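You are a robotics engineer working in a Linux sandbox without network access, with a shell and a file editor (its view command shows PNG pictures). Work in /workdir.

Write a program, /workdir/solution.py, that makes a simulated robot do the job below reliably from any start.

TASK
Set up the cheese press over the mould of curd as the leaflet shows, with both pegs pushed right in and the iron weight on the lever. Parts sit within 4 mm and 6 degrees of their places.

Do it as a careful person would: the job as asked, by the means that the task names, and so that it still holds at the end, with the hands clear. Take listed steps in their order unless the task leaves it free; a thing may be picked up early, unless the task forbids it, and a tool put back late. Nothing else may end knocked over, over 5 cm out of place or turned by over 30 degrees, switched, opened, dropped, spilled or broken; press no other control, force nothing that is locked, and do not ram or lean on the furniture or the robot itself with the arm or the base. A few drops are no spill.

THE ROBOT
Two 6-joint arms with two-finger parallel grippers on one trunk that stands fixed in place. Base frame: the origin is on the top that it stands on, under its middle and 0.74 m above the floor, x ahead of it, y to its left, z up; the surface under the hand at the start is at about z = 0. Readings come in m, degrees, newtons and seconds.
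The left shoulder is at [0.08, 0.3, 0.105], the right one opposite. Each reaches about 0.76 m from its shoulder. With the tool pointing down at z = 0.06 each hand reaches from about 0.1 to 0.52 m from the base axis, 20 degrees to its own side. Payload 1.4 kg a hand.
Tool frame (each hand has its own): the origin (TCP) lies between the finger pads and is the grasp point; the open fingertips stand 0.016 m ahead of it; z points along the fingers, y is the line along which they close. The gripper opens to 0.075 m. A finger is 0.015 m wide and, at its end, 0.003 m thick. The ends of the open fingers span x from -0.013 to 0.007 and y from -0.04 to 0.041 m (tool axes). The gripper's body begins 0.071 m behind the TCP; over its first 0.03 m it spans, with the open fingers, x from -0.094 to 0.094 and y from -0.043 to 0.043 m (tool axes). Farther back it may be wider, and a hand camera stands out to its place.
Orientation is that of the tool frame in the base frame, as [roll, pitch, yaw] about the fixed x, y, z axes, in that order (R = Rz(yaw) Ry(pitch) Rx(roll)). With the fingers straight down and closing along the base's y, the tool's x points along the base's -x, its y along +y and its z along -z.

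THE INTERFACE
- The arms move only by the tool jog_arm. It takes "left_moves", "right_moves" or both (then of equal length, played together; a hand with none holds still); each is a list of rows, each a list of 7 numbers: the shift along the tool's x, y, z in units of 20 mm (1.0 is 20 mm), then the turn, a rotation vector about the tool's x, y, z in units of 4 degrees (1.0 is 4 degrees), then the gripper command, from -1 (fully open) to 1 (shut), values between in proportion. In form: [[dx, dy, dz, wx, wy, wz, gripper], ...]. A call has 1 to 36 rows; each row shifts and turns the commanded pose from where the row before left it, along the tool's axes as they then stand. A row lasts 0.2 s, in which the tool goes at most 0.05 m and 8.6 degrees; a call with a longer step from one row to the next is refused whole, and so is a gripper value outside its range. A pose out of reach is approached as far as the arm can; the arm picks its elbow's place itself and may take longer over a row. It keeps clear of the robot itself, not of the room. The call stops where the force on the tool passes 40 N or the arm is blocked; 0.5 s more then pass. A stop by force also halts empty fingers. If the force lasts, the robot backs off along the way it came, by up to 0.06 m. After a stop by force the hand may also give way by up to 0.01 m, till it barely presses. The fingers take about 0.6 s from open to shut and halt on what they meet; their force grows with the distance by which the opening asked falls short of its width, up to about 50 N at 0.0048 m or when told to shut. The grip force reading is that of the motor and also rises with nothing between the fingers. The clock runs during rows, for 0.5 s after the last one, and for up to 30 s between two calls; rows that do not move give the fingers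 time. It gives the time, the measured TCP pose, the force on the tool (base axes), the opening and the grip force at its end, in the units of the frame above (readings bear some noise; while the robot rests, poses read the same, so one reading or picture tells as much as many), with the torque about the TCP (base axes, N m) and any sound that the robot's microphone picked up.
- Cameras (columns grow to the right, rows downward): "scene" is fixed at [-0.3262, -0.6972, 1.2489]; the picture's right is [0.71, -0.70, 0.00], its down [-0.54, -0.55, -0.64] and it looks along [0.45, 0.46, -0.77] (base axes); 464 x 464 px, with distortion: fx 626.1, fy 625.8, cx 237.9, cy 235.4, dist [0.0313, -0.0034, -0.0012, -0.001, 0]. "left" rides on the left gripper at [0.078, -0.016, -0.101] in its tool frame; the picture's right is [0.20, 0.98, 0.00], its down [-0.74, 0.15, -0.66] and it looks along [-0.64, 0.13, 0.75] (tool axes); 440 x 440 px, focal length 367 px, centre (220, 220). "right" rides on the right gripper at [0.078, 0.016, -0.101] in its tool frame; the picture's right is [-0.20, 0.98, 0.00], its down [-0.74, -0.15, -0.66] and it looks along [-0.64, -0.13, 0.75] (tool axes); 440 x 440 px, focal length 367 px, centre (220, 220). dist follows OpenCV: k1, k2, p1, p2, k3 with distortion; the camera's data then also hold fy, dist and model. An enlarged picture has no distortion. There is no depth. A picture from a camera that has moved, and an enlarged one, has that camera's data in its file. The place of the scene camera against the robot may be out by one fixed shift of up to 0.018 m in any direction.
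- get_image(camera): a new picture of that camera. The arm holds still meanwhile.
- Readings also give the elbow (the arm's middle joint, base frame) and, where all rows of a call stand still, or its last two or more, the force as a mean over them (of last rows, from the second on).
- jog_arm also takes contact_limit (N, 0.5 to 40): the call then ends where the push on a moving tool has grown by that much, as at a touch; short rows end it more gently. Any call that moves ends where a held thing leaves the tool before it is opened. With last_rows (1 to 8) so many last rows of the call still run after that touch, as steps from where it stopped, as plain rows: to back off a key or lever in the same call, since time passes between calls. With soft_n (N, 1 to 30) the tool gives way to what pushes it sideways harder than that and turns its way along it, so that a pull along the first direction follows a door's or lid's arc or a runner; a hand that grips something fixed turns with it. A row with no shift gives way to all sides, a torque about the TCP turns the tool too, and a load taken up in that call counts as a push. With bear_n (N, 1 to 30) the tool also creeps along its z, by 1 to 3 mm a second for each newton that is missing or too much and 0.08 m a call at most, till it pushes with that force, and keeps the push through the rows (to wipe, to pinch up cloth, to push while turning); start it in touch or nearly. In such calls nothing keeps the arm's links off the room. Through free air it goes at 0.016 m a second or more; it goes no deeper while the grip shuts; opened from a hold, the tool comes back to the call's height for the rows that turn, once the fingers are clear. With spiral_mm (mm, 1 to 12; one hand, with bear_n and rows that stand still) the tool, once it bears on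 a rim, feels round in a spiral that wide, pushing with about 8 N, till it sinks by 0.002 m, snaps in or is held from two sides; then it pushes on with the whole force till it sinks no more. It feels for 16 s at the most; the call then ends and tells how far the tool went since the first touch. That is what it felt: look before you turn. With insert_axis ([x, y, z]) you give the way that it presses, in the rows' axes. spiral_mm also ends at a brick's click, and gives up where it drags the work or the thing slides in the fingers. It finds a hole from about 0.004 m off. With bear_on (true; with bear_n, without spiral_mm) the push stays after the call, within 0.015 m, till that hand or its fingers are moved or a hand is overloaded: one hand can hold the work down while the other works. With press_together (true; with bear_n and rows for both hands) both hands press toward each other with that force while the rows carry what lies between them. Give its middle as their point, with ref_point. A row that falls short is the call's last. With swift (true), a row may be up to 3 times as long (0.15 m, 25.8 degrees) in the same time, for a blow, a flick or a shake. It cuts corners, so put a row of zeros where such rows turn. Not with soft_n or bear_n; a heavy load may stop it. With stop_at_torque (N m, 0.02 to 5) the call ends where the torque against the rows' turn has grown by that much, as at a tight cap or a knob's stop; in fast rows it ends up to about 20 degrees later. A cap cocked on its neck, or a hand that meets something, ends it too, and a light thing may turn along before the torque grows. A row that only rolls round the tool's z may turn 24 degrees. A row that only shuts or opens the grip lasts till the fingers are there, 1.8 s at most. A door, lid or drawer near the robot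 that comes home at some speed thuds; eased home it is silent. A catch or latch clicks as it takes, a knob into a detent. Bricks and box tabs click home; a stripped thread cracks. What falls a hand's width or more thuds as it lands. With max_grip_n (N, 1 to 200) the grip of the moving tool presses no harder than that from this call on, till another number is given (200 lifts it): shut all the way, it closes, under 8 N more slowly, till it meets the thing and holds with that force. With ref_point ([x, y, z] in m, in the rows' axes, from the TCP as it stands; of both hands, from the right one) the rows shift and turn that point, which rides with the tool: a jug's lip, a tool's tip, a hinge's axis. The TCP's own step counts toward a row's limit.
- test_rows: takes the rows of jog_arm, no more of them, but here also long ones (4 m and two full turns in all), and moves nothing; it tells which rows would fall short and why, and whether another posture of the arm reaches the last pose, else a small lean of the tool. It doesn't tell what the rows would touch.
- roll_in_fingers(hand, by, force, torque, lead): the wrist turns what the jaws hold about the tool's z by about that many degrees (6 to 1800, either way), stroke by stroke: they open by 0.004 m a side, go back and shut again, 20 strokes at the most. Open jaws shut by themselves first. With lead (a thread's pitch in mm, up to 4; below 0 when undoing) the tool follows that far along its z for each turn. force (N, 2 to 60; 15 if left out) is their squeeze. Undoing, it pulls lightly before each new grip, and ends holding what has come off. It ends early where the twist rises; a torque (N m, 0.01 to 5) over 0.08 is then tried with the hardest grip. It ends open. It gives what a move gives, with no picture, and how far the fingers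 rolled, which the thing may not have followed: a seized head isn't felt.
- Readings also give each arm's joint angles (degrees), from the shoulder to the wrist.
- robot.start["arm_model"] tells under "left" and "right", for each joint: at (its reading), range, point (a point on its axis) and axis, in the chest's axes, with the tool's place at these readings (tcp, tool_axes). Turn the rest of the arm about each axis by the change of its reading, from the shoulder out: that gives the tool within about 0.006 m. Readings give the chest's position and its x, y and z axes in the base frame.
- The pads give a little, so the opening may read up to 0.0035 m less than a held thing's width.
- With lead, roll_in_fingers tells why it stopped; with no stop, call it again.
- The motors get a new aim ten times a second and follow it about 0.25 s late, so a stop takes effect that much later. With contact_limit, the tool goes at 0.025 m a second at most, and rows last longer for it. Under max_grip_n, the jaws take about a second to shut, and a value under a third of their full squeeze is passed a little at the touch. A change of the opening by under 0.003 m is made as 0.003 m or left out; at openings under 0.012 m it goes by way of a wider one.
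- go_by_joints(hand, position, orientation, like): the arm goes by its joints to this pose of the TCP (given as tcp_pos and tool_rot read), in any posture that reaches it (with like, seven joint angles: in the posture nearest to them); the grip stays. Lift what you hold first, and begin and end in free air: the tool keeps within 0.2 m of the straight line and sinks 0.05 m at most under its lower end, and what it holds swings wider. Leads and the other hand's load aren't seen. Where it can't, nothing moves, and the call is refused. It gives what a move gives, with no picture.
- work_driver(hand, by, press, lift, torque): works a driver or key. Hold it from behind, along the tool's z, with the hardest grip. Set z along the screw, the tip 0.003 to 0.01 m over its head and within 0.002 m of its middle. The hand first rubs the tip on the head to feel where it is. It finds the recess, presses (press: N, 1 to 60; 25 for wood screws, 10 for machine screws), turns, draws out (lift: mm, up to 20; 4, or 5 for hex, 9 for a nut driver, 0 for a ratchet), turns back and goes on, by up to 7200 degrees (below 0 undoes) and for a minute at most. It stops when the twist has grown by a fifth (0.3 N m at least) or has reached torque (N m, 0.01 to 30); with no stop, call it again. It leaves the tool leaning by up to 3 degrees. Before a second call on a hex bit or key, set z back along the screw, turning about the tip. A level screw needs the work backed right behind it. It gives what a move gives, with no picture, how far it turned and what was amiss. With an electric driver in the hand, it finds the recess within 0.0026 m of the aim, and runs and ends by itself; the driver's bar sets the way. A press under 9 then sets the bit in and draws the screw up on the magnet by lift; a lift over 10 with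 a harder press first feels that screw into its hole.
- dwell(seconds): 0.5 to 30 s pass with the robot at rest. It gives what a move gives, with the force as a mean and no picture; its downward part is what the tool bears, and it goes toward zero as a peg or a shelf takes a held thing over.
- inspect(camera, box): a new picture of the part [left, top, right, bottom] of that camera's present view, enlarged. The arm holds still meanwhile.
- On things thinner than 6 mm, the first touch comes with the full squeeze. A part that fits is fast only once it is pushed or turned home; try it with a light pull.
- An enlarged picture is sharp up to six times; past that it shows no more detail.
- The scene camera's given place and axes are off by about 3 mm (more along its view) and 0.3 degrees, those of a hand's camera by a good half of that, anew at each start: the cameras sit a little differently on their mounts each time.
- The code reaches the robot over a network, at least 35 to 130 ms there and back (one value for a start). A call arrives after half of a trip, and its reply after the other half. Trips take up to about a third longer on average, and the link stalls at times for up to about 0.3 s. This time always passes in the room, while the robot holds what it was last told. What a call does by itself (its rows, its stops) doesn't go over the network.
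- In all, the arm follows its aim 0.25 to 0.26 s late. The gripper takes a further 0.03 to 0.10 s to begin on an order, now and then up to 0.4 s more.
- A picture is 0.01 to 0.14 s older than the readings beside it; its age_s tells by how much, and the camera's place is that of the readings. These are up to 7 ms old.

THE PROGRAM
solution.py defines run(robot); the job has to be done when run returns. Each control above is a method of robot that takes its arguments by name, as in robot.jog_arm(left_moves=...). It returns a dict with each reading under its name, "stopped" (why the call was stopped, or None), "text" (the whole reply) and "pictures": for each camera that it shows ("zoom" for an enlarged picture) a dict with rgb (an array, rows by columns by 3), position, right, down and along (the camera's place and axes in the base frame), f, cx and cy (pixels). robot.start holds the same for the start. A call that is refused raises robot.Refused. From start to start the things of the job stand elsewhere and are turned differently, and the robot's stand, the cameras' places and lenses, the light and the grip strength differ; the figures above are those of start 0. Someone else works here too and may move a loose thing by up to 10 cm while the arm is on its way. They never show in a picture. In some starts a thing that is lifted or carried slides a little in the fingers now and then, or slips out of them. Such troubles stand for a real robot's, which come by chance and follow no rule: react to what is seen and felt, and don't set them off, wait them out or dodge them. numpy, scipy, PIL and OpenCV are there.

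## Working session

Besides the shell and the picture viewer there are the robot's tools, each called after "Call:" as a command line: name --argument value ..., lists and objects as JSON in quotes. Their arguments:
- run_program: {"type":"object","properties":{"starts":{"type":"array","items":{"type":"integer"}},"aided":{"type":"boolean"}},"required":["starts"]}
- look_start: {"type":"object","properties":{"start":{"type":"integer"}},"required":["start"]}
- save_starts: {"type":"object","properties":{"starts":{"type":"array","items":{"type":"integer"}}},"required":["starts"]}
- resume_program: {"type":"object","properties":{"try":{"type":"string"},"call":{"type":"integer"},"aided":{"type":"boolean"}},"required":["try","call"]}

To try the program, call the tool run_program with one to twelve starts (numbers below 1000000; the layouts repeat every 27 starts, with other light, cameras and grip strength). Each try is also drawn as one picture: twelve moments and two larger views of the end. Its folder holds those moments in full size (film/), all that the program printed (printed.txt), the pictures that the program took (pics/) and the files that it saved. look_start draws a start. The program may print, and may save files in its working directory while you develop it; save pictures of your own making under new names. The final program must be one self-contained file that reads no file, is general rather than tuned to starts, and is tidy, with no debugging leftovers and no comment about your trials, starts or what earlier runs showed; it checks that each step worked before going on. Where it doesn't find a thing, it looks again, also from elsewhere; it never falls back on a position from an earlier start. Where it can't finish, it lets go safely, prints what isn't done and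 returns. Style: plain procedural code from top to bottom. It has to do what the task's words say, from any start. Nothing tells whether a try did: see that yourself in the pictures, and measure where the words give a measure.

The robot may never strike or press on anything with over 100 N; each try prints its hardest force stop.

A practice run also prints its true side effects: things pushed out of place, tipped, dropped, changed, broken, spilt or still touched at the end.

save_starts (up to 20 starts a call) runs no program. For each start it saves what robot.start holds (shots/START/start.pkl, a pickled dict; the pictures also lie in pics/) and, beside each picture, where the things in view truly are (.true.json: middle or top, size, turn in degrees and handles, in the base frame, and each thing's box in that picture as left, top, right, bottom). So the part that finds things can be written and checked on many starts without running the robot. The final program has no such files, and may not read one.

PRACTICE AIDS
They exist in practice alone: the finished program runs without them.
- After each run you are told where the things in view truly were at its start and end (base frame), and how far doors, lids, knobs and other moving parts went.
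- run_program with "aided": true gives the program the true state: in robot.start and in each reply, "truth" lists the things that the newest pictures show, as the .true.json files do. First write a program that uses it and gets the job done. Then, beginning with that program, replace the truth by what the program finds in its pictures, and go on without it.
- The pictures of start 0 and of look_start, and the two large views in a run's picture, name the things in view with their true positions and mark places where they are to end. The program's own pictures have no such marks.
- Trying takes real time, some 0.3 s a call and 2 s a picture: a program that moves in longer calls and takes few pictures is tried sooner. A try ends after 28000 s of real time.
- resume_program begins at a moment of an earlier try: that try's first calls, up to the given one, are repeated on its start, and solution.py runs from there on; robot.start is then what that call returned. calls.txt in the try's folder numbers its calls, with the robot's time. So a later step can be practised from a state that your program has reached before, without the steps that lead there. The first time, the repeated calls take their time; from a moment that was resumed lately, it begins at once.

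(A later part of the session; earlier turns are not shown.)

View /workdir/runs/033_start59/film.png

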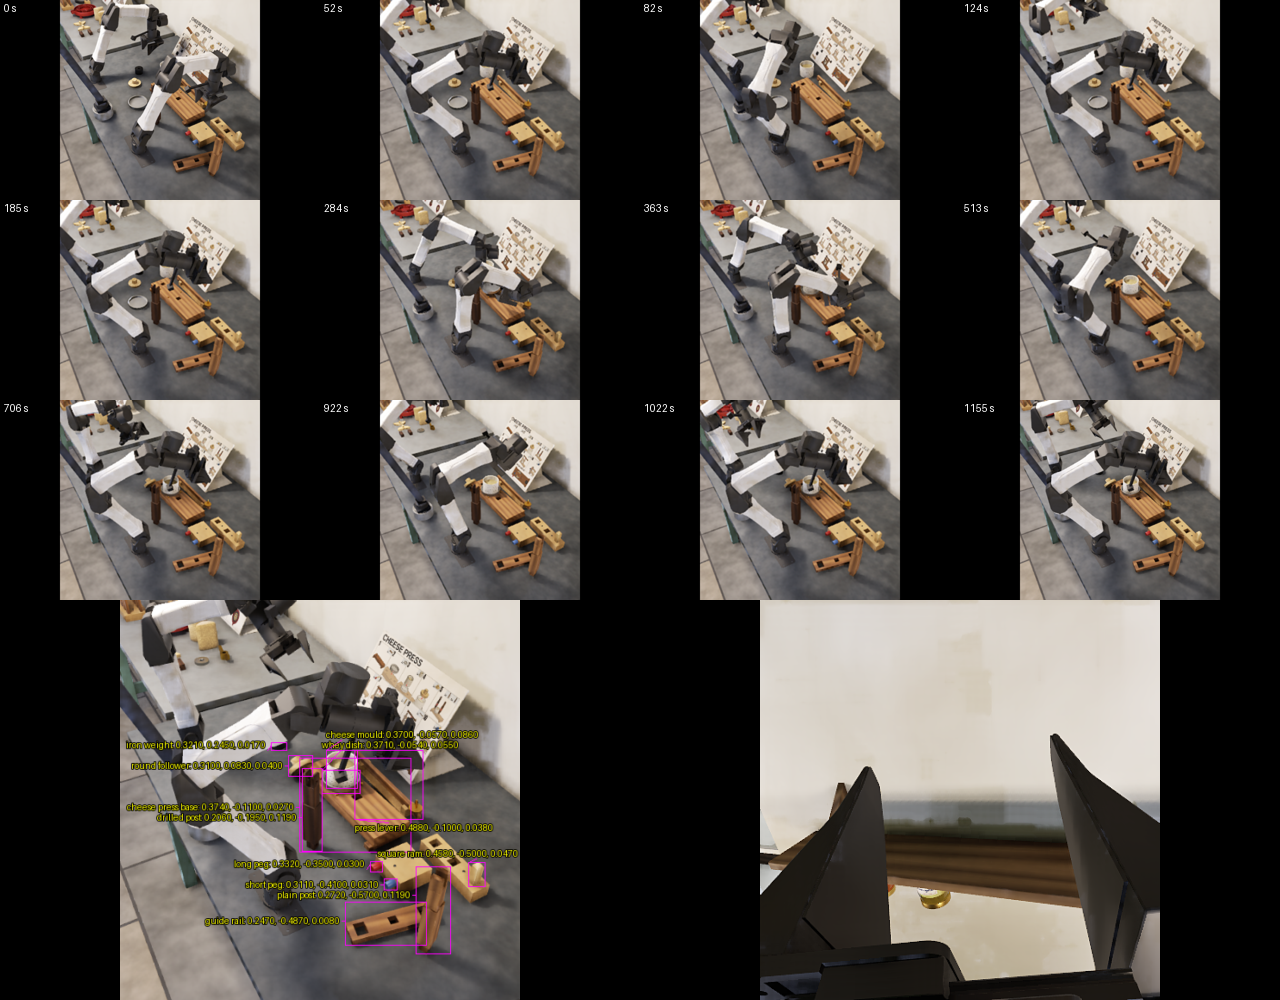

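```bash
cd /workdir && awk '$1+0>395' runs/033_start59/log.txt | grep -a -v "BAD\|weigh " | cut -c1-7,14-150 | head -120; cat runs/033_start59/printed.txt | tail
```

```text
 396.9 at grasp 0 [-0.2 -0.2 -0.7  0.  -0.4 -0. ] [ 0.   0.4 -2.5]
 398.9 closed 28.9 57.0
 402.1 lift [ 0.4 -1.3  0.2 -0.1  0.2  0.1] [-0.5 -1.1  3.1] 28.9
 403.9 lift [-0.6  0.2  1.3  0.1 -0.1 -0. ] [-0.6 -1.4  3.5] 28.9
 403.9    fit 313 right follower q0.74 s0.3 n1431 
 403.9    fit 314 scene base q0.54 s0.8 n549 
 403.9    fit 314 scene lever q0.74 s0.2 n385 
 403.9    fit 314 scene cradle q0.48 s0.3 n213 
 403.9    fit 314 scene drilled post q0.70 s0.4 n468 
 403.9    fit 314 scene plain post q0.55 s0.3 n508 
 403.9    fit 314 scene rack q0.79 s0.2 n442 
 403.9    fit 314 scene rail q0.78 s0.2 n460 
 403.9    fit 314 scene mould q0.68 s0.7 n262 
 403.9    fit 314 scene peg block q0.77 s0.5 n261 
 403.9    fit 314 scene dish q0.50 s1.3 n139 
 403.9    fit 314 scene ram q0.53 s0.6 n114 
 403.9 ROUTE follower 2.61 0 0
 403.9 PUT IN follower right [ 0.2  0.3 -0.9] [39.1 14.6 85.8 56.3 87.4 -7.5]
 403.9 path right 0.04 5
 408.6 STOPPED stopped in row 10 (right hand): the held thing left the tool; the commanded pose is now the measured one
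 408.6 TRUTH base [ 374. -110.    0.] -86.0 believed [ 376.9 -106.2   -0.2]
 408.6 TRUTH dish [-56.1   0.9  55. ] -161.0 0 [0.046, 0.064] believed [-56.3   0.4  54.9]
 408.6 TRUTH mould [-54.1  -0.2  86. ] 125.0 0 [0.05, 0.122] believed [-54.2  -0.3  86.3]
 408.6 TRUTH follower [-197.1  -51.4   40. ] -159.0 58 [-0.009, 0.09] believed [-186.8  -35.3  138.5]
 408.6 TRUTH ram [394.9  56.6  47. ] -90.0 0 [0.004, 0.09] believed [394.7  58.3  46.1]
 408.6 TRUTH long peg [236.5 -58.6  30. ] -90.0 90 [0.021, 0.039] believed [236.7 -57.2  30.1]
 408.6 TRUTH short peg [294.9 -83.8  31. ] -90.0 93 [0.02, 0.041] believed [295.3 -82.2  30.5]
 408.6 LOST follower
 414.4    fit 320 scene base q0.51 s0.8 n534 
 414.4    fit 320 scene lever q0.75 s0.3 n384 
 414.4    fit 320 scene cradle q0.40 s0.3 n205 
 414.4    fit 320 scene drilled post q0.70 s0.4 n477 
 414.4    fit 320 scene plain post q0.58 s0.3 n507 
 414.4    fit 320 scene rack q0.80 s0.2 n442 
 414.4    fit 320 scene rail q0.78 s0.2 n460 
 414.4    fit 320 scene mould q0.70 s0.4 n262 
 414.4    fit 320 scene peg block q0.75 s0.5 n261 
 414.4    fit 320 scene dish q0.59 s0.8 n139 
 414.4    fit 320 scene ram q0.54 s0.6 n114 
 414.4 SEEK follower
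 414.4 find scene follower 0.14 WRONG 522mm 71d
 414.4 find left follower 0.0 
 414.4 find right follower 0.0 
 432.5 path right 0.04 2
 438.0 arrived right [ 0.2 -0.1  0.3 -0.3  0.5  0. ]
 438.0 find scene follower 0.24 WRONG 15mm 58d
 438.0 overlook [350.  80.  20.] [(np.float64(0.0), 0), (np.float64(19.8), 7)] 39.03
 438.0 path right 0.04 2
 459.4 arrived right [ 0.5 -0.2 -0.3  0.2  0.1  0.5]
 459.4 confirm right base 0.52 0.41 2.56 faith 0.6 0.17
 459.4 confirm right mould 0.63 0.72 1.06 faith 0.6 0.02
 459.4 confirm right leaflet 0.49 0.38 1.55 faith 0.33 0.02
 459.4 confirm right drilled post 0.0 0.0 1.06 faith 0.6 0.4
 459.4 confirm right lever 0.77 0.36 0.88 faith 0.6 0.89
 459.4 confirm right dish 0.71 0.9 0.82 faith 0.6 0.02
 459.4 confirm right weight 0.85 1.0 1.44 faith 0.6 0.02
 459.4 find right follower 0.18 WRONG 26mm 99d
 459.4 overlook [350.  80.  20.] [(np.float64(20.1), 2), (np.float64(26.1), 10)] 63.17
 459.4 path right 0.04 2
 473.6 arrived right [-0.4  0.3 -0.2 -0.3 -0.4 -0.1]
 473.6 confirm right base 0.47 0.44 2.13 faith 0.6 0.23
 473.6 confirm right mould 0.51 1.0 0.95 faith 0.6 0.02
 473.6 confirm right leaflet 0.93 0.23 1.38 faith 0.37 0.02
 473.6 confirm right lever 0.62 0.42 0.79 faith 0.6 0.93
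 473.6 confirm right cradle 0.41 0.29 0.7 faith 0.55 0.02
 473.6 confirm right dish 0.86 0.49 0.66 faith 0.6 0.02
 473.6 confirm right weight 0.88 1.0 1.29 faith 0.6 0.02
 473.6 find right follower 0.41 WRONG 165mm 58d
 473.6 watch right ['follower'] 40 3.34 [1.6 1.6 1.6]
 473.6 path right 0.04 2
 496.6 arrived right [-0.1  0.3  0.5 -0.3  0.3 -0.5]
 496.6 confirm right follower 0.0 1.0 3.38 faith 0.01 0.02
 496.6    fit 381 right base q0.69 s0.3 n774 
 496.6    fit 381 right lever q0.76 s0.8 n519 
 496.6    fit 381 right mould q0.47 s0.4 n648 
 496.6    fit 381 right dish q0.86 s0.5 n462 
 496.6 watch right ['follower'] 40 3.33 [1.5 1.6 1.6]
 496.6 path right 0.04 2
 500.5 arrived right [-0.1 -0.5  0.1  0.1  0.2  0.2]
 500.5 confirm right follower 0.0 0.94 3.13 faith -0.16 0.02
 500.5    fit 385 right base q0.63 s1.2 n597 
 500.5    fit 385 right lever q0.78 s0.5 n195 
 500.5    fit 385 right rack q0.73 s1.6 n216 
 500.5    fit 385 right mould q0.63 s1.0 n750 
 500.5    fit 385 right peg block q0.81 s1.1 n97 
 500.5    fit 385 right dish q0.89 s0.5 n469 
 505.8 overlook [270. 160.  20.] [(np.float64(0.0), 0), (np.float64(34.3), 13)] 85.92
 505.8 path right 0.04 3
 513.2 arrived right [ 0.2  0.4 -0.4  0.2 -0.5 -0.2]
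 513.2 confirm right base 0.56 0.41 2.25 faith 0.6 0.28
 513.2 confirm right mould 0.56 0.44 0.99 faith 0.6 0.02
 513.2 confirm right leaflet 0.77 0.22 1.38 faith 0.39 0.02
 513.2 confirm right lever 0.67 0.29 0.86 faith 0.6 0.97
 513.2 confirm right cradle 0.51 0.21 0.79 faith 0.56 0.02
 513.2 confirm right dish 0.87 0.42 0.72 faith 0.6 0.02
 513.2 confirm right weight 0.83 1.0 1.08 faith 0.6 0.02
 513.2 find right follower 0.18 WRONG 165mm 61d
 513.2 overlook [270. -40.  20.] [(np.float64(15.3), 2), (np.float64(0.0), 0)] 62.21
 513.2 path right 0.04 2
 532.5 arrived right [ 0.1  0.2 -0.3  0.1  0.5 -0.3]
 532.5 path left 0.04 2
 538.1 arrived left [ 0.1 -0.2  0.   0.3  0.5 -0.3]
 538.1 confirm left base 0.59 0.71 2.53 faith 0.6 0.4
 538.1 confirm left mould 0.54 0.8 0.98 faith 0.6 0.02
 538.1 confirm left leaflet 0.87 0.19 1.38 faith 0.42 0.02
 538.1 confirm left drilled post 0.52 0.46 0.94 faith 0.6 0.45
 538.1 confirm left peg block 0.66 0.69 0.78 faith 0.6 0.02
 538.1 confirm left rack 0.72 0.98 0.61 faith 0.6 0.02
 538.1 confirm left lever 0.68 0.84 0.56 faith 0.6 1.21
 538.1 confirm left cradle 0.39 0.41 0.51 faith 0.59 0.02
 538.1 confirm left dish 0.82 0.78 0.47 faith 0.6 0.02
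 538.1 confirm left ram 0.4 1.0 0.51 faith 0.6 0.02
 538.1 confirm left long peg 0.64 0.52 0.71 faith 0.6 0.02
 538.1 find left follower 0.31 WRONG 162mm 59d
 538.1 path left 0.04 2
 560.1 arrived left [-0.4  0.1  0.  -0.8 -0.6  0.4]
 560.1 watch right ['follower'] 40 3.58 [1.3 1.5 1.6]
 560.1 path right 0.04 2
 566.6 arrived right [-0.  -0.3  0.4 -0.1 -0.6  0.6]
 566.6 confirm right follower 0.53 1.0 3.4 faith 0.44 0.02
Not done: follower, drilled post, plain post, long peg, rail, ram, lever, short peg, weight
```

```bash
cd /workdir && cat src/p9_job.py
```

```text
# ---------------------------------------------------------------- handling things

def tool_for(w, name, T):
    """The pose of the tool that has the held thing at T."""
    return T @ inverse(w["frames"][name][1])


def go(w, hand, T):
    """Takes the tool through free air to a pose, with the other arm out of the way."""
    make_way(w, hand)
    goal = reading_for(w, hand, T)
    if travel(w, hand, goal) or (not w["held"][hand] and park(w, hand) and travel(w, hand, goal)):
        return True
    shun(w, hand, goal)
    return False


def holds(w, hand):
    """Whether the fingers stand as far apart as the thing between them is wide."""
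    width = GRASPS[w["held"][hand]]["width"][w["grasp"][hand]["row"]]
    return max(width - 0.006, 0.0012) < w["width"][hand] < width + 0.004


def open_hand(w, hand):
    """Takes all push off, opens the fingers and draws them back."""
    w["load"][hand] = (0.0, np.zeros(3))
    relax(w, hand)
    w["held"][hand] = None
    work_fingers(w, hand, 5)
    start, back = where(w, hand), BACKS[w["grasp"][hand]["back"]]
    return any(glide(w, hand, start @ shift(*share * back)) for share in (1, 0.7, 0.4))


def sight(w, names, cameras):
    """Looks at the last named thing with each camera; one that none of them sees is astray."""
    seen = any([look(w, camera, names, slides=ANY_SLIDE) for camera in cameras])
    if not seen and not holder_of(w, names[-1]):
        w["astray"].add(names[-1])
    return seen


def check_table(w, camera):
    """Looks round, and notes loose things that are gone from their places; False if there are any."""
    for name in look_round(w, camera):
        if look(w, camera, [name], slides=ANY_SLIDE) is False:
            sight(w, [name], [other for other in CAMERAS if other != camera])
    return not w["astray"]


def let_go(w, name, parent):
    """Leaves a held thing where it is, and checks that it stays."""
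    hand = holder_of(w, name)
    rehang(w, name, parent, doubt(1, 1))
    if "peg" in name and is_entered(w, name):
        parent, seat = SEATS[name][:2]
        set_frame(w, name, parent, seat @ shift(z=-off_line(w, name)[0]), doubt((0.4, 0.4, 2), 1))
    open_hand(w, hand)
    return sight(w, [name] if parent == "room" else [parent, name], (hand, OTHER[hand], "scene"))


def approach(w, name, grasp):
    """Takes the open fingers round a thing, watching it on the way; False if it moves or is hit."""
    hand, G, back = grasp["hand"], grasp["G"], BACKS[grasp["back"]]
    first = where(w, name) @ G
    if not go(w, hand, first @ shift(*back)) or not check_table(w, hand):
        return False
    if not (look(w, hand, [name], slides=ANY_SLIDE) or sight(w, [name], ["scene"])):
        return False
    if gap(first, where(w, name) @ G)[0] > 0.02:
        return False
    start = where(w, hand)
    for share in (0.45, 0.2, 0):
        T = where(w, name) @ G @ shift(*share * back)
        if glide(w, hand, T):
            nudge(w, hand, T, *((0.002, 3) if share else (0.001, 5)))
        seen = share < 0.4 or look(w, hand, [name], around(G[:3, 3], 0.06), (3, FAR))
        if seen is None:
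            seen = look(w, "scene", [name], slides=ANY_SLIDE)
        off = gap(where(w, hand), where(w, name) @ G @ shift(*share * back))[0]
        note(w, "at grasp", share, to_twist(inverse(T) @ where(w, hand)) / np.repeat([MM, DEG], 3), push_on(w, hand))  # DEV
        if seen is False or off > 0.0045 + 0.012 * share:
            note(w, "BLOCKED", seen, off / MM)  # DEV
            if seen and gap(T, where(w, name) @ G @ shift(*share * back))[0] < 0.004:
                shun(w, hand, w["q"][hand], 1 + int(np.linalg.norm(push_on(w, hand)) > 4))
            relax(w, hand)
            glide(w, hand, start)
            loosen(w, name, wobble(w, name, 2))
            sight(w, [name], [hand])
            return False
    return True


def take(w, name, grasp):
    """Grips a thing, where it stands or in the other hand."""
    hand, G, giver = grasp["hand"], grasp["G"], holder_of(w, name)
    set_opening(w, hand, GRASPS[name]["opening"][grasp["row"]])
    w["grasp"][hand] = grasp
    note(w, "TAKE", name, hand, G[:3, 3] / MM, (where(w, name) @ G)[:3, 2], grasp["back"])  # DEV
    if not approach(w, name, grasp):
        return False
    w["held"][hand] = name
    work_fingers(w, hand, 6)
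    note(w, "closed", w["width"][hand] / MM, w["reply"][hand + "_grip_force"])  # DEV
    if not holds(w, hand):
        shun(w, hand, w["q"][hand], 1)
        open_hand(w, hand)
        loosen(w, name, wobble(w, name, 4))
        w["misses"][name].append(apply(where(w, name), MIDDLE[name]))
        if gripped_in_vain(w, name) and not giver and name not in w["done"]:
            w["astray"].add(name)
        return False
    w["misses"][name], w["drag"][hand] = [], 0.0
    w["gripped"].add(name)
    if name == "lever" and name in w["done"]:
        rehang(w, name, hand, doubt(0.3, 0.1))
    else:
        T = from_twist(to_twist(relative(w, hand, name)[0] @ G) * [1, 0, 1, 0, 1, 0]) @ inverse(G)
        about = adjoint(inverse(T))
        set_frame(w, name, hand, T, about @ doubt((1.5, 1.5, 1.5), (1.5, 2, 1.5)) @ about.T)
    w["load"][hand] = (NEWTONS[name], apply(inverse(G), MIDDLE[name]))
    if giver:
        open_hand(w, giver)
    relax(w, hand)
    return True


def straightened(w, name):
    """The pose of a thing; a peg that hangs askew in a hole is set square to it."""
    T, by = where(w, name), freeing(w, name)
    if "peg" not in name or T[:3, 2] @ unit(by) > -0.97:
        return T
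    mouth = shift(z=SEATS[name][2] - np.linalg.norm(by) + 0.018)
    return T @ mouth @ from_twist(np.r_[0, 0, 0, np.cross(unit(by), T[:3, 2]) @ T[:3, :3]]) @ inverse(mouth)


def draw(w, name, start, by):
    """Shifts a held thing straight from its place, and eases it to each side in turn where it sticks."""
    hand, way, length = holder_of(w, name), unit(by), np.linalg.norm(by)
    side = unit(np.cross(way, UP) + (0, 1e-3, 0))
    for aside in 0.002 * np.array([0 * side, np.cross(side, way), side, -side, np.cross(way, side)]):
        done = max((where(w, name) - start)[:3, 3] @ way, 0)
        for far in np.unique(np.minimum(done + np.array([0.008, 0.03, 1]), length)):
            T = tool_for(w, name, moved(start, far * way + aside))
            glide(w, hand, T, 0.025)
            nudge(w, hand, T, 0.002)
            note(w, "lift", to_twist(inverse(T) @ where(w, hand)) / np.repeat([MM, DEG], 3), push_on(w, hand), w["width"][hand] / MM)  # DEV
            if (T - where(w, hand))[:3, 3] @ way > 0.0045 and np.linalg.norm(push_on(w, hand)) > 4:
                note(w, "STUCK", name)  # DEV
                relax(w, hand)
                break
        else:
            return True
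    return False


def pick_up(w, name, grasp, by):
    """Grips a thing and frees it along a straight line."""
    hand, parent = grasp["hand"], w["frames"][name][0]
    if not take(w, name, grasp):
        return False
    if not draw(w, name, straightened(w, name), by):
        shun(w, hand, w["q"][hand])
        let_go(w, name, parent)
        return False
    for camera in (hand, "scene"):
        look(w, camera, [name], slides=ANY_SLIDE)
    return holds(w, hand)


def adopt(w, name, route):
    """Of the ways in which a held thing looks the same, goes by the one that the route has."""
    hand, T = w["frames"][name]
    turned = min(symmetries(name), key=lambda S: gap(T @ S, inverse(route["G"]))[1])
    rehang(w, name, hand, wobble(w, name, 0.5), turned)
    w["grasp"][hand]["back"] = route["back"]
    return hand


def set_down(w, name, route):
    """Stands a held thing on the table."""
    hand, station = adopt(w, name, route), route["station"]
    note(w, "SET DOWN", name, hand, station[:3, 3] / MM)  # DEV
    if not any(go(w, hand, tool_for(w, name, moved(station, height * UP))) for height in (0.04, 0.025)):
        return False
    if not check_table(w, hand) or not sits_as_before(w, name):
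        return False
    for height in (0.008, -0.002):
        glide(w, hand, tool_for(w, name, moved(station, height * UP)), 0.02)
        nudge(w, hand, tool_for(w, name, moved(station, height * UP)))
    open_hand(w, hand)
    stand_at(w, name, station, 3)
    return sight(w, [name], (hand, "scene"))


def hand_over(w, name, route):
    """Gives a held thing to the other hand."""
    hand = adopt(w, name, route)
    note(w, "HAND OVER", name, hand, route["station"][:3, 3] / MM)  # DEV
    if not go(w, hand, route["station"] @ route["G"]):
        return False
    nudge(w, hand, route["station"] @ route["G"], 0.003)
    return sits_as_before(w, name) and take(w, name, route["next"])


def shove(w, name):
    """Pushes a thing that lies on the table, and can't be gripped there, to a better place."""
    plan = plan_shove(w, name) if w["frames"][name][0] == "room" and best_grip(w, name) < 0.2 else None
    if plan is None:
        return
    _, hand, (above, start, _, end), after = plan
    note(w, "SHOVE", name, hand, start[:3, 3] / MM, end[:3, 3] / MM)  # DEV
    set_opening(w, hand, 0.0)
    if not go(w, hand, above) or not check_table(w, hand):
        return
    for share in (0, *np.linspace(0, 1, 7)):
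        T = between(start, end, share)
        if np.linalg.norm(push_on(w, hand)) > 7 or not glide(w, hand, T, 0.03):
            break
        nudge(w, hand, T, 0.002, 1)
        note(w, "shoving", to_twist(inverse(T) @ where(w, hand))[:3] / MM, push_on(w, hand))  # DEV
    way = (end - start)[:3, 3]
    done = np.clip(1 - gap(where(w, hand), end)[0] / np.linalg.norm(way), 0, 1)
    if np.linalg.norm(push_on(w, hand)) > 5:
        w["barred"].append(unit(way))
    relax(w, hand)
    glide(w, hand, moved(where(w, hand), 0.05 * UP - 0.01 * unit(way)))
    w["frames"][name] = ("room", between(where(w, name), after, done))
    loosen(w, name, wobble(w, name, 10))
    w["faith"][name] = 0.5 * SURE
    if not survey(w, name, 1):
        w["astray"].add(name)


# ---------------------------------------------------------------- seating a part

def look_at_leads(w, name, cameras):
    for camera, (point, meets, reach) in itertools.product(cameras, LEADS[name]):
        look(w, camera, [meets, name], around(point, reach))


def hover(w, name, left):
    """The tool pose that has the part this far before its seat."""
    return tool_for(w, name, before_seat(w, name, left))


def stroke_balls(w, name, share=1):
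    """The room that the arm with this part needs to seat it and to go a share of its way back."""
    hand = holder_of(w, name)
    back = shift(*share * BACKS[w["grasp"][hand]["back"]])
    way = reading_for(w, hand, np.array([where(w, hand), hover(w, name, 0), hover(w, name, 0) @ back]))
    return body_balls(w, hand, way[~np.isnan(way).any(1)]).reshape(-1, 4)


def line_up(w, name, left):
    """Brings a held part to this distance before its seat, watched from as many sides as it takes."""
    hand = holder_of(w, name)
    helper = OTHER[hand]
    look_at_leads(w, name, (hand, "scene"))
    for attempt in range(5):
        glide(w, hand, hover(w, name, left + 0.003 * (attempt == 0)), 0.025)
        if attempt:
            nudge(w, hand, hover(w, name, left), 0.0006)
            look_at_leads(w, name, [helper, hand] if w["held"][helper] else [helper])
        doubts = [lead_doubt(w, name, point, meets) for point, meets, _ in LEADS[name]]
        k = np.argmax([np.trace(spread) for spread in doubts])
        sure = np.trace(doubts[k]) < 0.0006 ** 2
        note(w, "line up", name, np.array(off_line(w, name)) / MM, np.sqrt(np.trace(doubts[k])) / MM)  # DEV
        if (attempt == 0 or not sure) and attempt < 4 and not w["held"][helper]:
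            point, meets, reach = LEADS[name][k]
            watch(w, helper, [meets, name], around(point, reach), doubts[k], stroke_balls(w, name))
            look_round(w, helper)
            look_at_leads(w, name, [helper])
        elif off_line(w, name)[1] < 0.001 and abs(off_line(w, name)[0] - left) < 0.002:
            return True
    return off_line(w, name)[1] < 0.002 and np.trace(doubts[k]) < 0.0025 ** 2


def drive(w, name, left, harder=0.0):
    """Moves a held part in till that much of the way is left; False if that takes force.
    Short steps before the seat's mouth let the joints' friction settle, and tell how big it is."""
    hand, (depth, limit) = holder_of(w, name), SEATS[name][2:]
    way = seat_of(w, name)[:3, :3] @ way_in(name)
    step, free_run = 0.004, []
    for count in range(40):
        (now, aside), push = off_line(w, name), push_on(w, hand, way) @ way
        if count and now > depth:
            free_run.append(push)
            w["drag"][hand] = np.clip(np.median(free_run), 0, 2)
        note(w, "drive", np.array(off_line(w, name)) / MM, round(push, 1), round(w["drag"][hand], 1), push_on(w, hand), np.round(gap(where(w, name), seat_of(w, name))[1] / DEG, 1))  # DEV
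        if now < left + 0.001:
            return True
        if push > limit + harder + w["drag"][hand]:
            break
        if now > depth and aside > 0.0018 and count < 7:
            nudge(w, hand, hover(w, name, now - 0.0005), tries=1)
        elif glide(w, hand, hover(w, name, max(now - step, left - 0.001)), 0.025):
            careful = name == "short peg" or now > depth
            step = np.clip(1.5 * (now - off_line(w, name)[0]), 0.003, 0.005 if careful else 0.015)
        else:
            break
    return False


def take_lever(w, hand):
    """The free hand grips the lever; where the hand with the peg bars its way, that one makes room."""
    other, back = OTHER[hand], w["q"][OTHER[hand]]
    stroke, grasps = stroke_balls(w, "short peg", 0), levelling_grasps(w, hand, 200)
    values = np.array([all_told(grasp["value"], room_between(grasp["balls"], stroke) / 0.025 - 0.2)
                       for grasp in grasps])
    best = [grasps[k] for k in np.argsort(-values)[:3] if values[k] > 0]
    if not best or any(take(w, "lever", grasp) for grasp in best[:2]):
        return bool(best)
    return park(w, other) and any(take(w, "lever", grasp) for grasp in best) and travel(w, other, back)


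def hold_level(w, hand):
    """Holds the lever with its hole before that of the post."""
    if not w["held"][hand] and not take_lever(w, hand):
        return False
    for _ in range(4):
        for camera in HANDS:
            look(w, camera, ["drilled post", "lever"], around(PIVOT[:3, 3], 0.05))
        goal = seat_of(w, "lever") @ PIVOT @ spin(1, -0.5 * DEG) @ inverse(PIVOT)
        miss = apply(inverse(goal @ PIVOT) @ where(w, "lever"), PIVOT[:3, 3])
        note(w, "LEVEL", miss / MM, to_twist(inverse(goal) @ where(w, "lever"))[3:] / DEG, push_on(w, hand))  # DEV
        if np.hypot(miss[0], miss[2]) < 0.001:
            break
        glide(w, hand, tool_for(w, "lever", goal), 0.015)
        nudge(w, hand, tool_for(w, "lever", goal), 0.0005, 2)
    return np.hypot(miss[0], miss[2]) < 0.0025


def leave_lever(w, hand):
    if w["held"][hand]:
        let_go(w, "lever", "drilled post")
    park(w, hand)


def pin_lever(w, hand):
    """Puts the short peg's point into the lever's hole; the lever is then let go, so that the point can centre it."""
    if not (hold_level(w, hand) and line_up(w, "short peg", SEATS["short peg"][2] + 0.009)):
        return False
    drive(w, "short peg", 0.021)
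    if off_line(w, "short peg")[0] < 0.0275:
        let_go(w, "lever", "drilled post")
    return True


def enter(w, name):
    """Lines a held part up and starts it into its seat, drawing back where it catches."""
    hand, depth = holder_of(w, name), SEATS[name][2]
    bite = 0.023 if name == "short peg" else min(depth, 0.009)
    for _ in range(3):
        loosen(w, name, wobble(w, name, 0.7))
        if not holds(w, hand) or not line_up(w, name, depth + 0.008):
            return False
        if name == "short peg" and not pin_lever(w, OTHER[hand]):
            return False
        if drive(w, name, depth - bite):
            look_at_leads(w, name, HANDS if name == "short peg" else [OTHER[hand]])
            if off_line(w, name)[0] < depth - bite + 0.004:
                return True
        note(w, "CAUGHT", name)  # DEV
        relax(w, hand)
        glide(w, hand, hover(w, name, depth + 0.011), 0.025)
    return False


def examine(w, name):
    """Looks at a part in its seat from more sides, till its place there is sure."""
    anchor = SEATS[name][0]
    for hand in sorted(HANDS, key=lambda hand: gap(where(w, hand), where(w, name))[0]) * 2:
        spread = lead_doubt(w, name, MIDDLE[name], anchor, 0)
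        note(w, "EXAMINE", name, np.array(off_line(w, name)) / MM, np.sqrt(np.trace(spread)) / MM)  # DEV
        if np.trace(spread) > 0.0007 ** 2 and not w["held"][hand]:
            watch(w, hand, [anchor, name], CORNERS[name], spread)
            look_round(w, hand)
            if look(w, hand, [anchor, name]):
                w["astray"].discard(name)


def press_in(w, name, left):
    """Takes an entered part on till that much of its way is left, and lets go."""
    hand = holder_of(w, name)
    for harder in (0, 0.6, 1.2):
        drive(w, name, left or (-0.003 if "peg" in name else 0.001), harder)
        loosen(w, name, wobble(w, name, 0.5))
        look_at_leads(w, name, [OTHER[hand]])
        look(w, OTHER[hand], [name])
        note(w, "driven", np.array(off_line(w, name)) / MM)  # DEV
        if off_line(w, name)[0] < left + 0.002:
            break
    if name == "short peg":
        leave_lever(w, OTHER[hand])
    let_go(w, name, SEATS[name][0])
    if not left and not is_home(w, name):
        examine(w, name)
    note(w, "RESULT", name, to_twist(inverse(seat_of(w, name)) @ where(w, name)) / np.repeat([MM, DEG], 3), is_home(w, name))  # DEV


def put_in(w, name, route):
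    """Takes a held part to its seat, sets it in and lets go."""
    hand, depth = adopt(w, name, route), SEATS[name][2]
    note(w, "PUT IN", name, hand, hover(w, name, 0)[:3, 2], reading_for(w, hand, hover(w, name, 0)) / DEG)  # DEV
    arrived = any(go(w, hand, hover(w, name, depth + extra)) for extra in (0.025, 0.012))
    if arrived and check_table(w, "scene") and sits_as_before(w, name):
        if enter(w, name):
            press_in(w, name, route["left"])
        elif sits_as_before(w, name):
            shun(w, hand, reading_for(w, hand, hover(w, name, depth)))
    if name == "short peg":
        leave_lever(w, OTHER[hand])
    dev_truth(w)  # DEV


# ---------------------------------------------------------------- the job

def keep_track(w, name):
    """Finds again whatever has left the fingers or been moved; False if the named thing or the base is gone."""
    hand = holder_of(w, name)
    if hand and not holds(w, hand):
        note(w, "LOST", name)  # DEV
        rehang(w, name, "room", doubt(20, 20))
        open_hand(w, hand)
        w["astray"].add(name)
    check_table(w, "scene")
    w["astray"] |= {name, "base"} - set(w["frames"])
    gone = [other for other in SEARCH_ORDER if other in w["astray"] and not seek(w, other)]
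    w["astray"].clear()
    return name not in gone and "base" not in gone


def fit_home(w, name):
    """Does one step of the leaflet, and again till the part is seen in its seat."""
    w["step"], w["shunned"], w["barred"] = name, dict.fromkeys(HANDS, ()), []
    for attempt in range(24):
        if not keep_track(w, name):
            return False
        if is_home(w, name):
            return True
        if "peg" in name and not holder_of(w, name) and is_entered(w, name):
            grasp = plan_slide(w, name, where(w, name), seat_of(w, name))
            note(w, "FINISH", name, grasp["value"], grasp["share"])  # DEV
            if grasp["value"] > 0 and take(w, name, grasp):
                press_in(w, name, (1 - grasp["share"]) * off_line(w, name)[0])
            continue
        route = plan_step(w, name)
        note(w, "ROUTE", name, *([route["value"], route["drawn"], route["left"]] if route else []))  # DEV
        if route is None or (route["value"] < 0.06 and attempt % 2):
            (put_away if holder_of(w, name) else shove)(w, name)
        elif route["drawn"]:
            if pick_up(w, name, route["draw"], route["drawn"] * route["draw"]["share"] * unit(freeing(w, name))):
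                let_go(w, name, "peg block")
        elif "pick" in route and not pick_up(w, name, route["pick"], freeing(w, name)):
            continue
        elif route["station"] is not None:
            (hand_over if route["in air"] else set_down)(w, name, route)
        elif "pick" not in route:
            put_in(w, name, route)
    return False


def centre_mould(w):
    """The mould has play in the dish: slides it to the middle by the knob of the follower."""
    for _ in range(3):
        loosen(w, "mould", wobble(w, "mould", 2))
        for camera in CAMERAS:
            look(w, camera, ["base", "mould"])
        examine(w, "mould")
        miss = (seat_of(w, "mould") - where(w, "mould"))[:3, 3] * [1, 1, 0]
        note(w, "CENTRE", miss / MM)  # DEV
        if np.linalg.norm(miss) < 0.0017:
            break
        goal = moved(seat_of(w, "follower"), 0.8 * miss + 0.001 * UP)
        grasps = sliding_grasps(w, "follower", where(w, "follower"), goal)
        if grasps and take(w, "follower", grasps[0]):
            hand = grasps[0]["hand"]
            for T in (moved(goal, 0.0015 * unit(miss)), goal):
                glide(w, hand, tool_for(w, "follower", T), 0.01)
                nudge(w, hand, tool_for(w, "follower", T), 0.0006)
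            parent, T = w["frames"]["mould"]
            w["frames"]["mould"] = (parent, T @ shift(*miss @ where(w, "mould")[:3, :3]))
            loosen(w, "mould", wobble(w, "mould", 2))
            let_go(w, "follower", "mould")
    return fit_home(w, "follower")


def move_on_table(w, name, routes):
    """Takes a thing to the first of these places that it gets to."""
    for route in routes[:1] + routes[:4]:
        if not keep_track(w, name):
            return False
        if holder_of(w, name) or pick_up(w, name, route["pick"], freeing(w, name)):
            if set_down(w, name, route):
                return True
    return not holder_of(w, name) or put_away(w, name)


def put_away(w, name):
    """Sets a held thing down at the nearest free place, or lets it go from as low as it can."""
    for height in (0, 0.01, 0.03):
        routes = routes_to_table(w, name, None, 6000, height)
        routes.sort(key=lambda route: hardness(route["value"]) + 10 * gap(route["station"], where(w, name))[0])
        for route in routes[:4]:
            set_down(w, name, route)
            if not holder_of(w, name):
                return True
    return False


def lying_on_base(w):
    boxes = obstacles([("base", where(w, "base"))])
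    balls = {name: placed(moved(where(w, name), -0.01 * UP), part_balls(name))
             for name in SEATS if name in w["frames"]}
    return [name for name in balls
            if room_to_things(balls[name][None], boxes)[0] < 0 and balls[name][:, 2].min() > 0.02]


def make_room(w):
    """Clears the base, and moves it if the arms can't work well where it stands."""
    for name in lying_on_base(w):
        routes = routes_to_table(w, name, way_out_of(w, name))
        move_on_table(w, name, [route for route in routes if gap(route["station"], where(w, "base"))[0] > 0.35])
    if not lying_on_base(w) and all(name in w["frames"] for name in SEATS):
        move_on_table(w, "base", better_sites(w))


def build_press(w):
    """Finds the things, and goes through the leaflet's steps till one can't be done."""
    for hand in HANDS:
        rise(w, hand)
    w["floor"] = TALLEST
    for hand in HANDS:
        park(w, hand)
    find_all(w)
    w["floor"] = 0.0
    if dev_found(w):  # DEV
        return  # DEV
    if keep_track(w, "base") and (survey(w, "base", 4) or seek(w, "base")):
        make_room(w)
        dev_truth(w)  # DEV
        for name in SEATS:
            if not fit_home(w, name) or (name == "follower" and not centre_mould(w)):
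                break
            w["done"].append(name)


def empty_hands(w):
    for hand in HANDS:
        if w["held"][hand] and not put_away(w, w["held"][hand]):
            open_hand(w, hand)


def check_press(w):
    """Looks the press over, and pushes in what has worked loose."""
    for name in w["done"]:
        loosen(w, name, wobble(w, name, 1))
    for name in w["done"][::-1]:
        examine(w, name)
    for name in ("long peg", "short peg", "weight"):
        if name in w["done"] and not is_home(w, name):
            fit_home(w, name)


def stand_clear(w):
    """Takes the hands up and away, and a last look at the press from the side of its pegs."""
    for hand in HANDS:
        park(w, hand)
    if w["done"]:
        points = np.array([before_seat(w, name, 0.035)[:3, 3] for name in w["done"]])
        weights = np.array([10 if "peg" in name else 1 for name in w["done"]])
        look_round(w, overlook(w, np.average(points, 0, weights), points, weights))
    for name in w["done"]:  # DEV
        note(w, "CHECK", name, to_twist(inverse(seat_of(w, name)) @ where(w, name)) / np.repeat([MM, DEG], 3), is_home(w, name))  # DEV


def run(robot):
    w = new_world(robot)
    dev_begin(w)  # DEV
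    for stage in (build_press, empty_hands, check_press, empty_hands, stand_clear):
        try:
            stage(w)
        except Exception as trouble:
            print(f"{stage.__name__} was cut short: {trouble!r}")
            note(w, "CRASH", __import__("traceback").format_exc())  # DEV
    undone = [name for name in SEATS if name not in w["done"] or not is_home(w, name)]
    print("Not done: " + ", ".join(undone) if undone else "The press is set up.")
    dev_end(w)  # DEV
```

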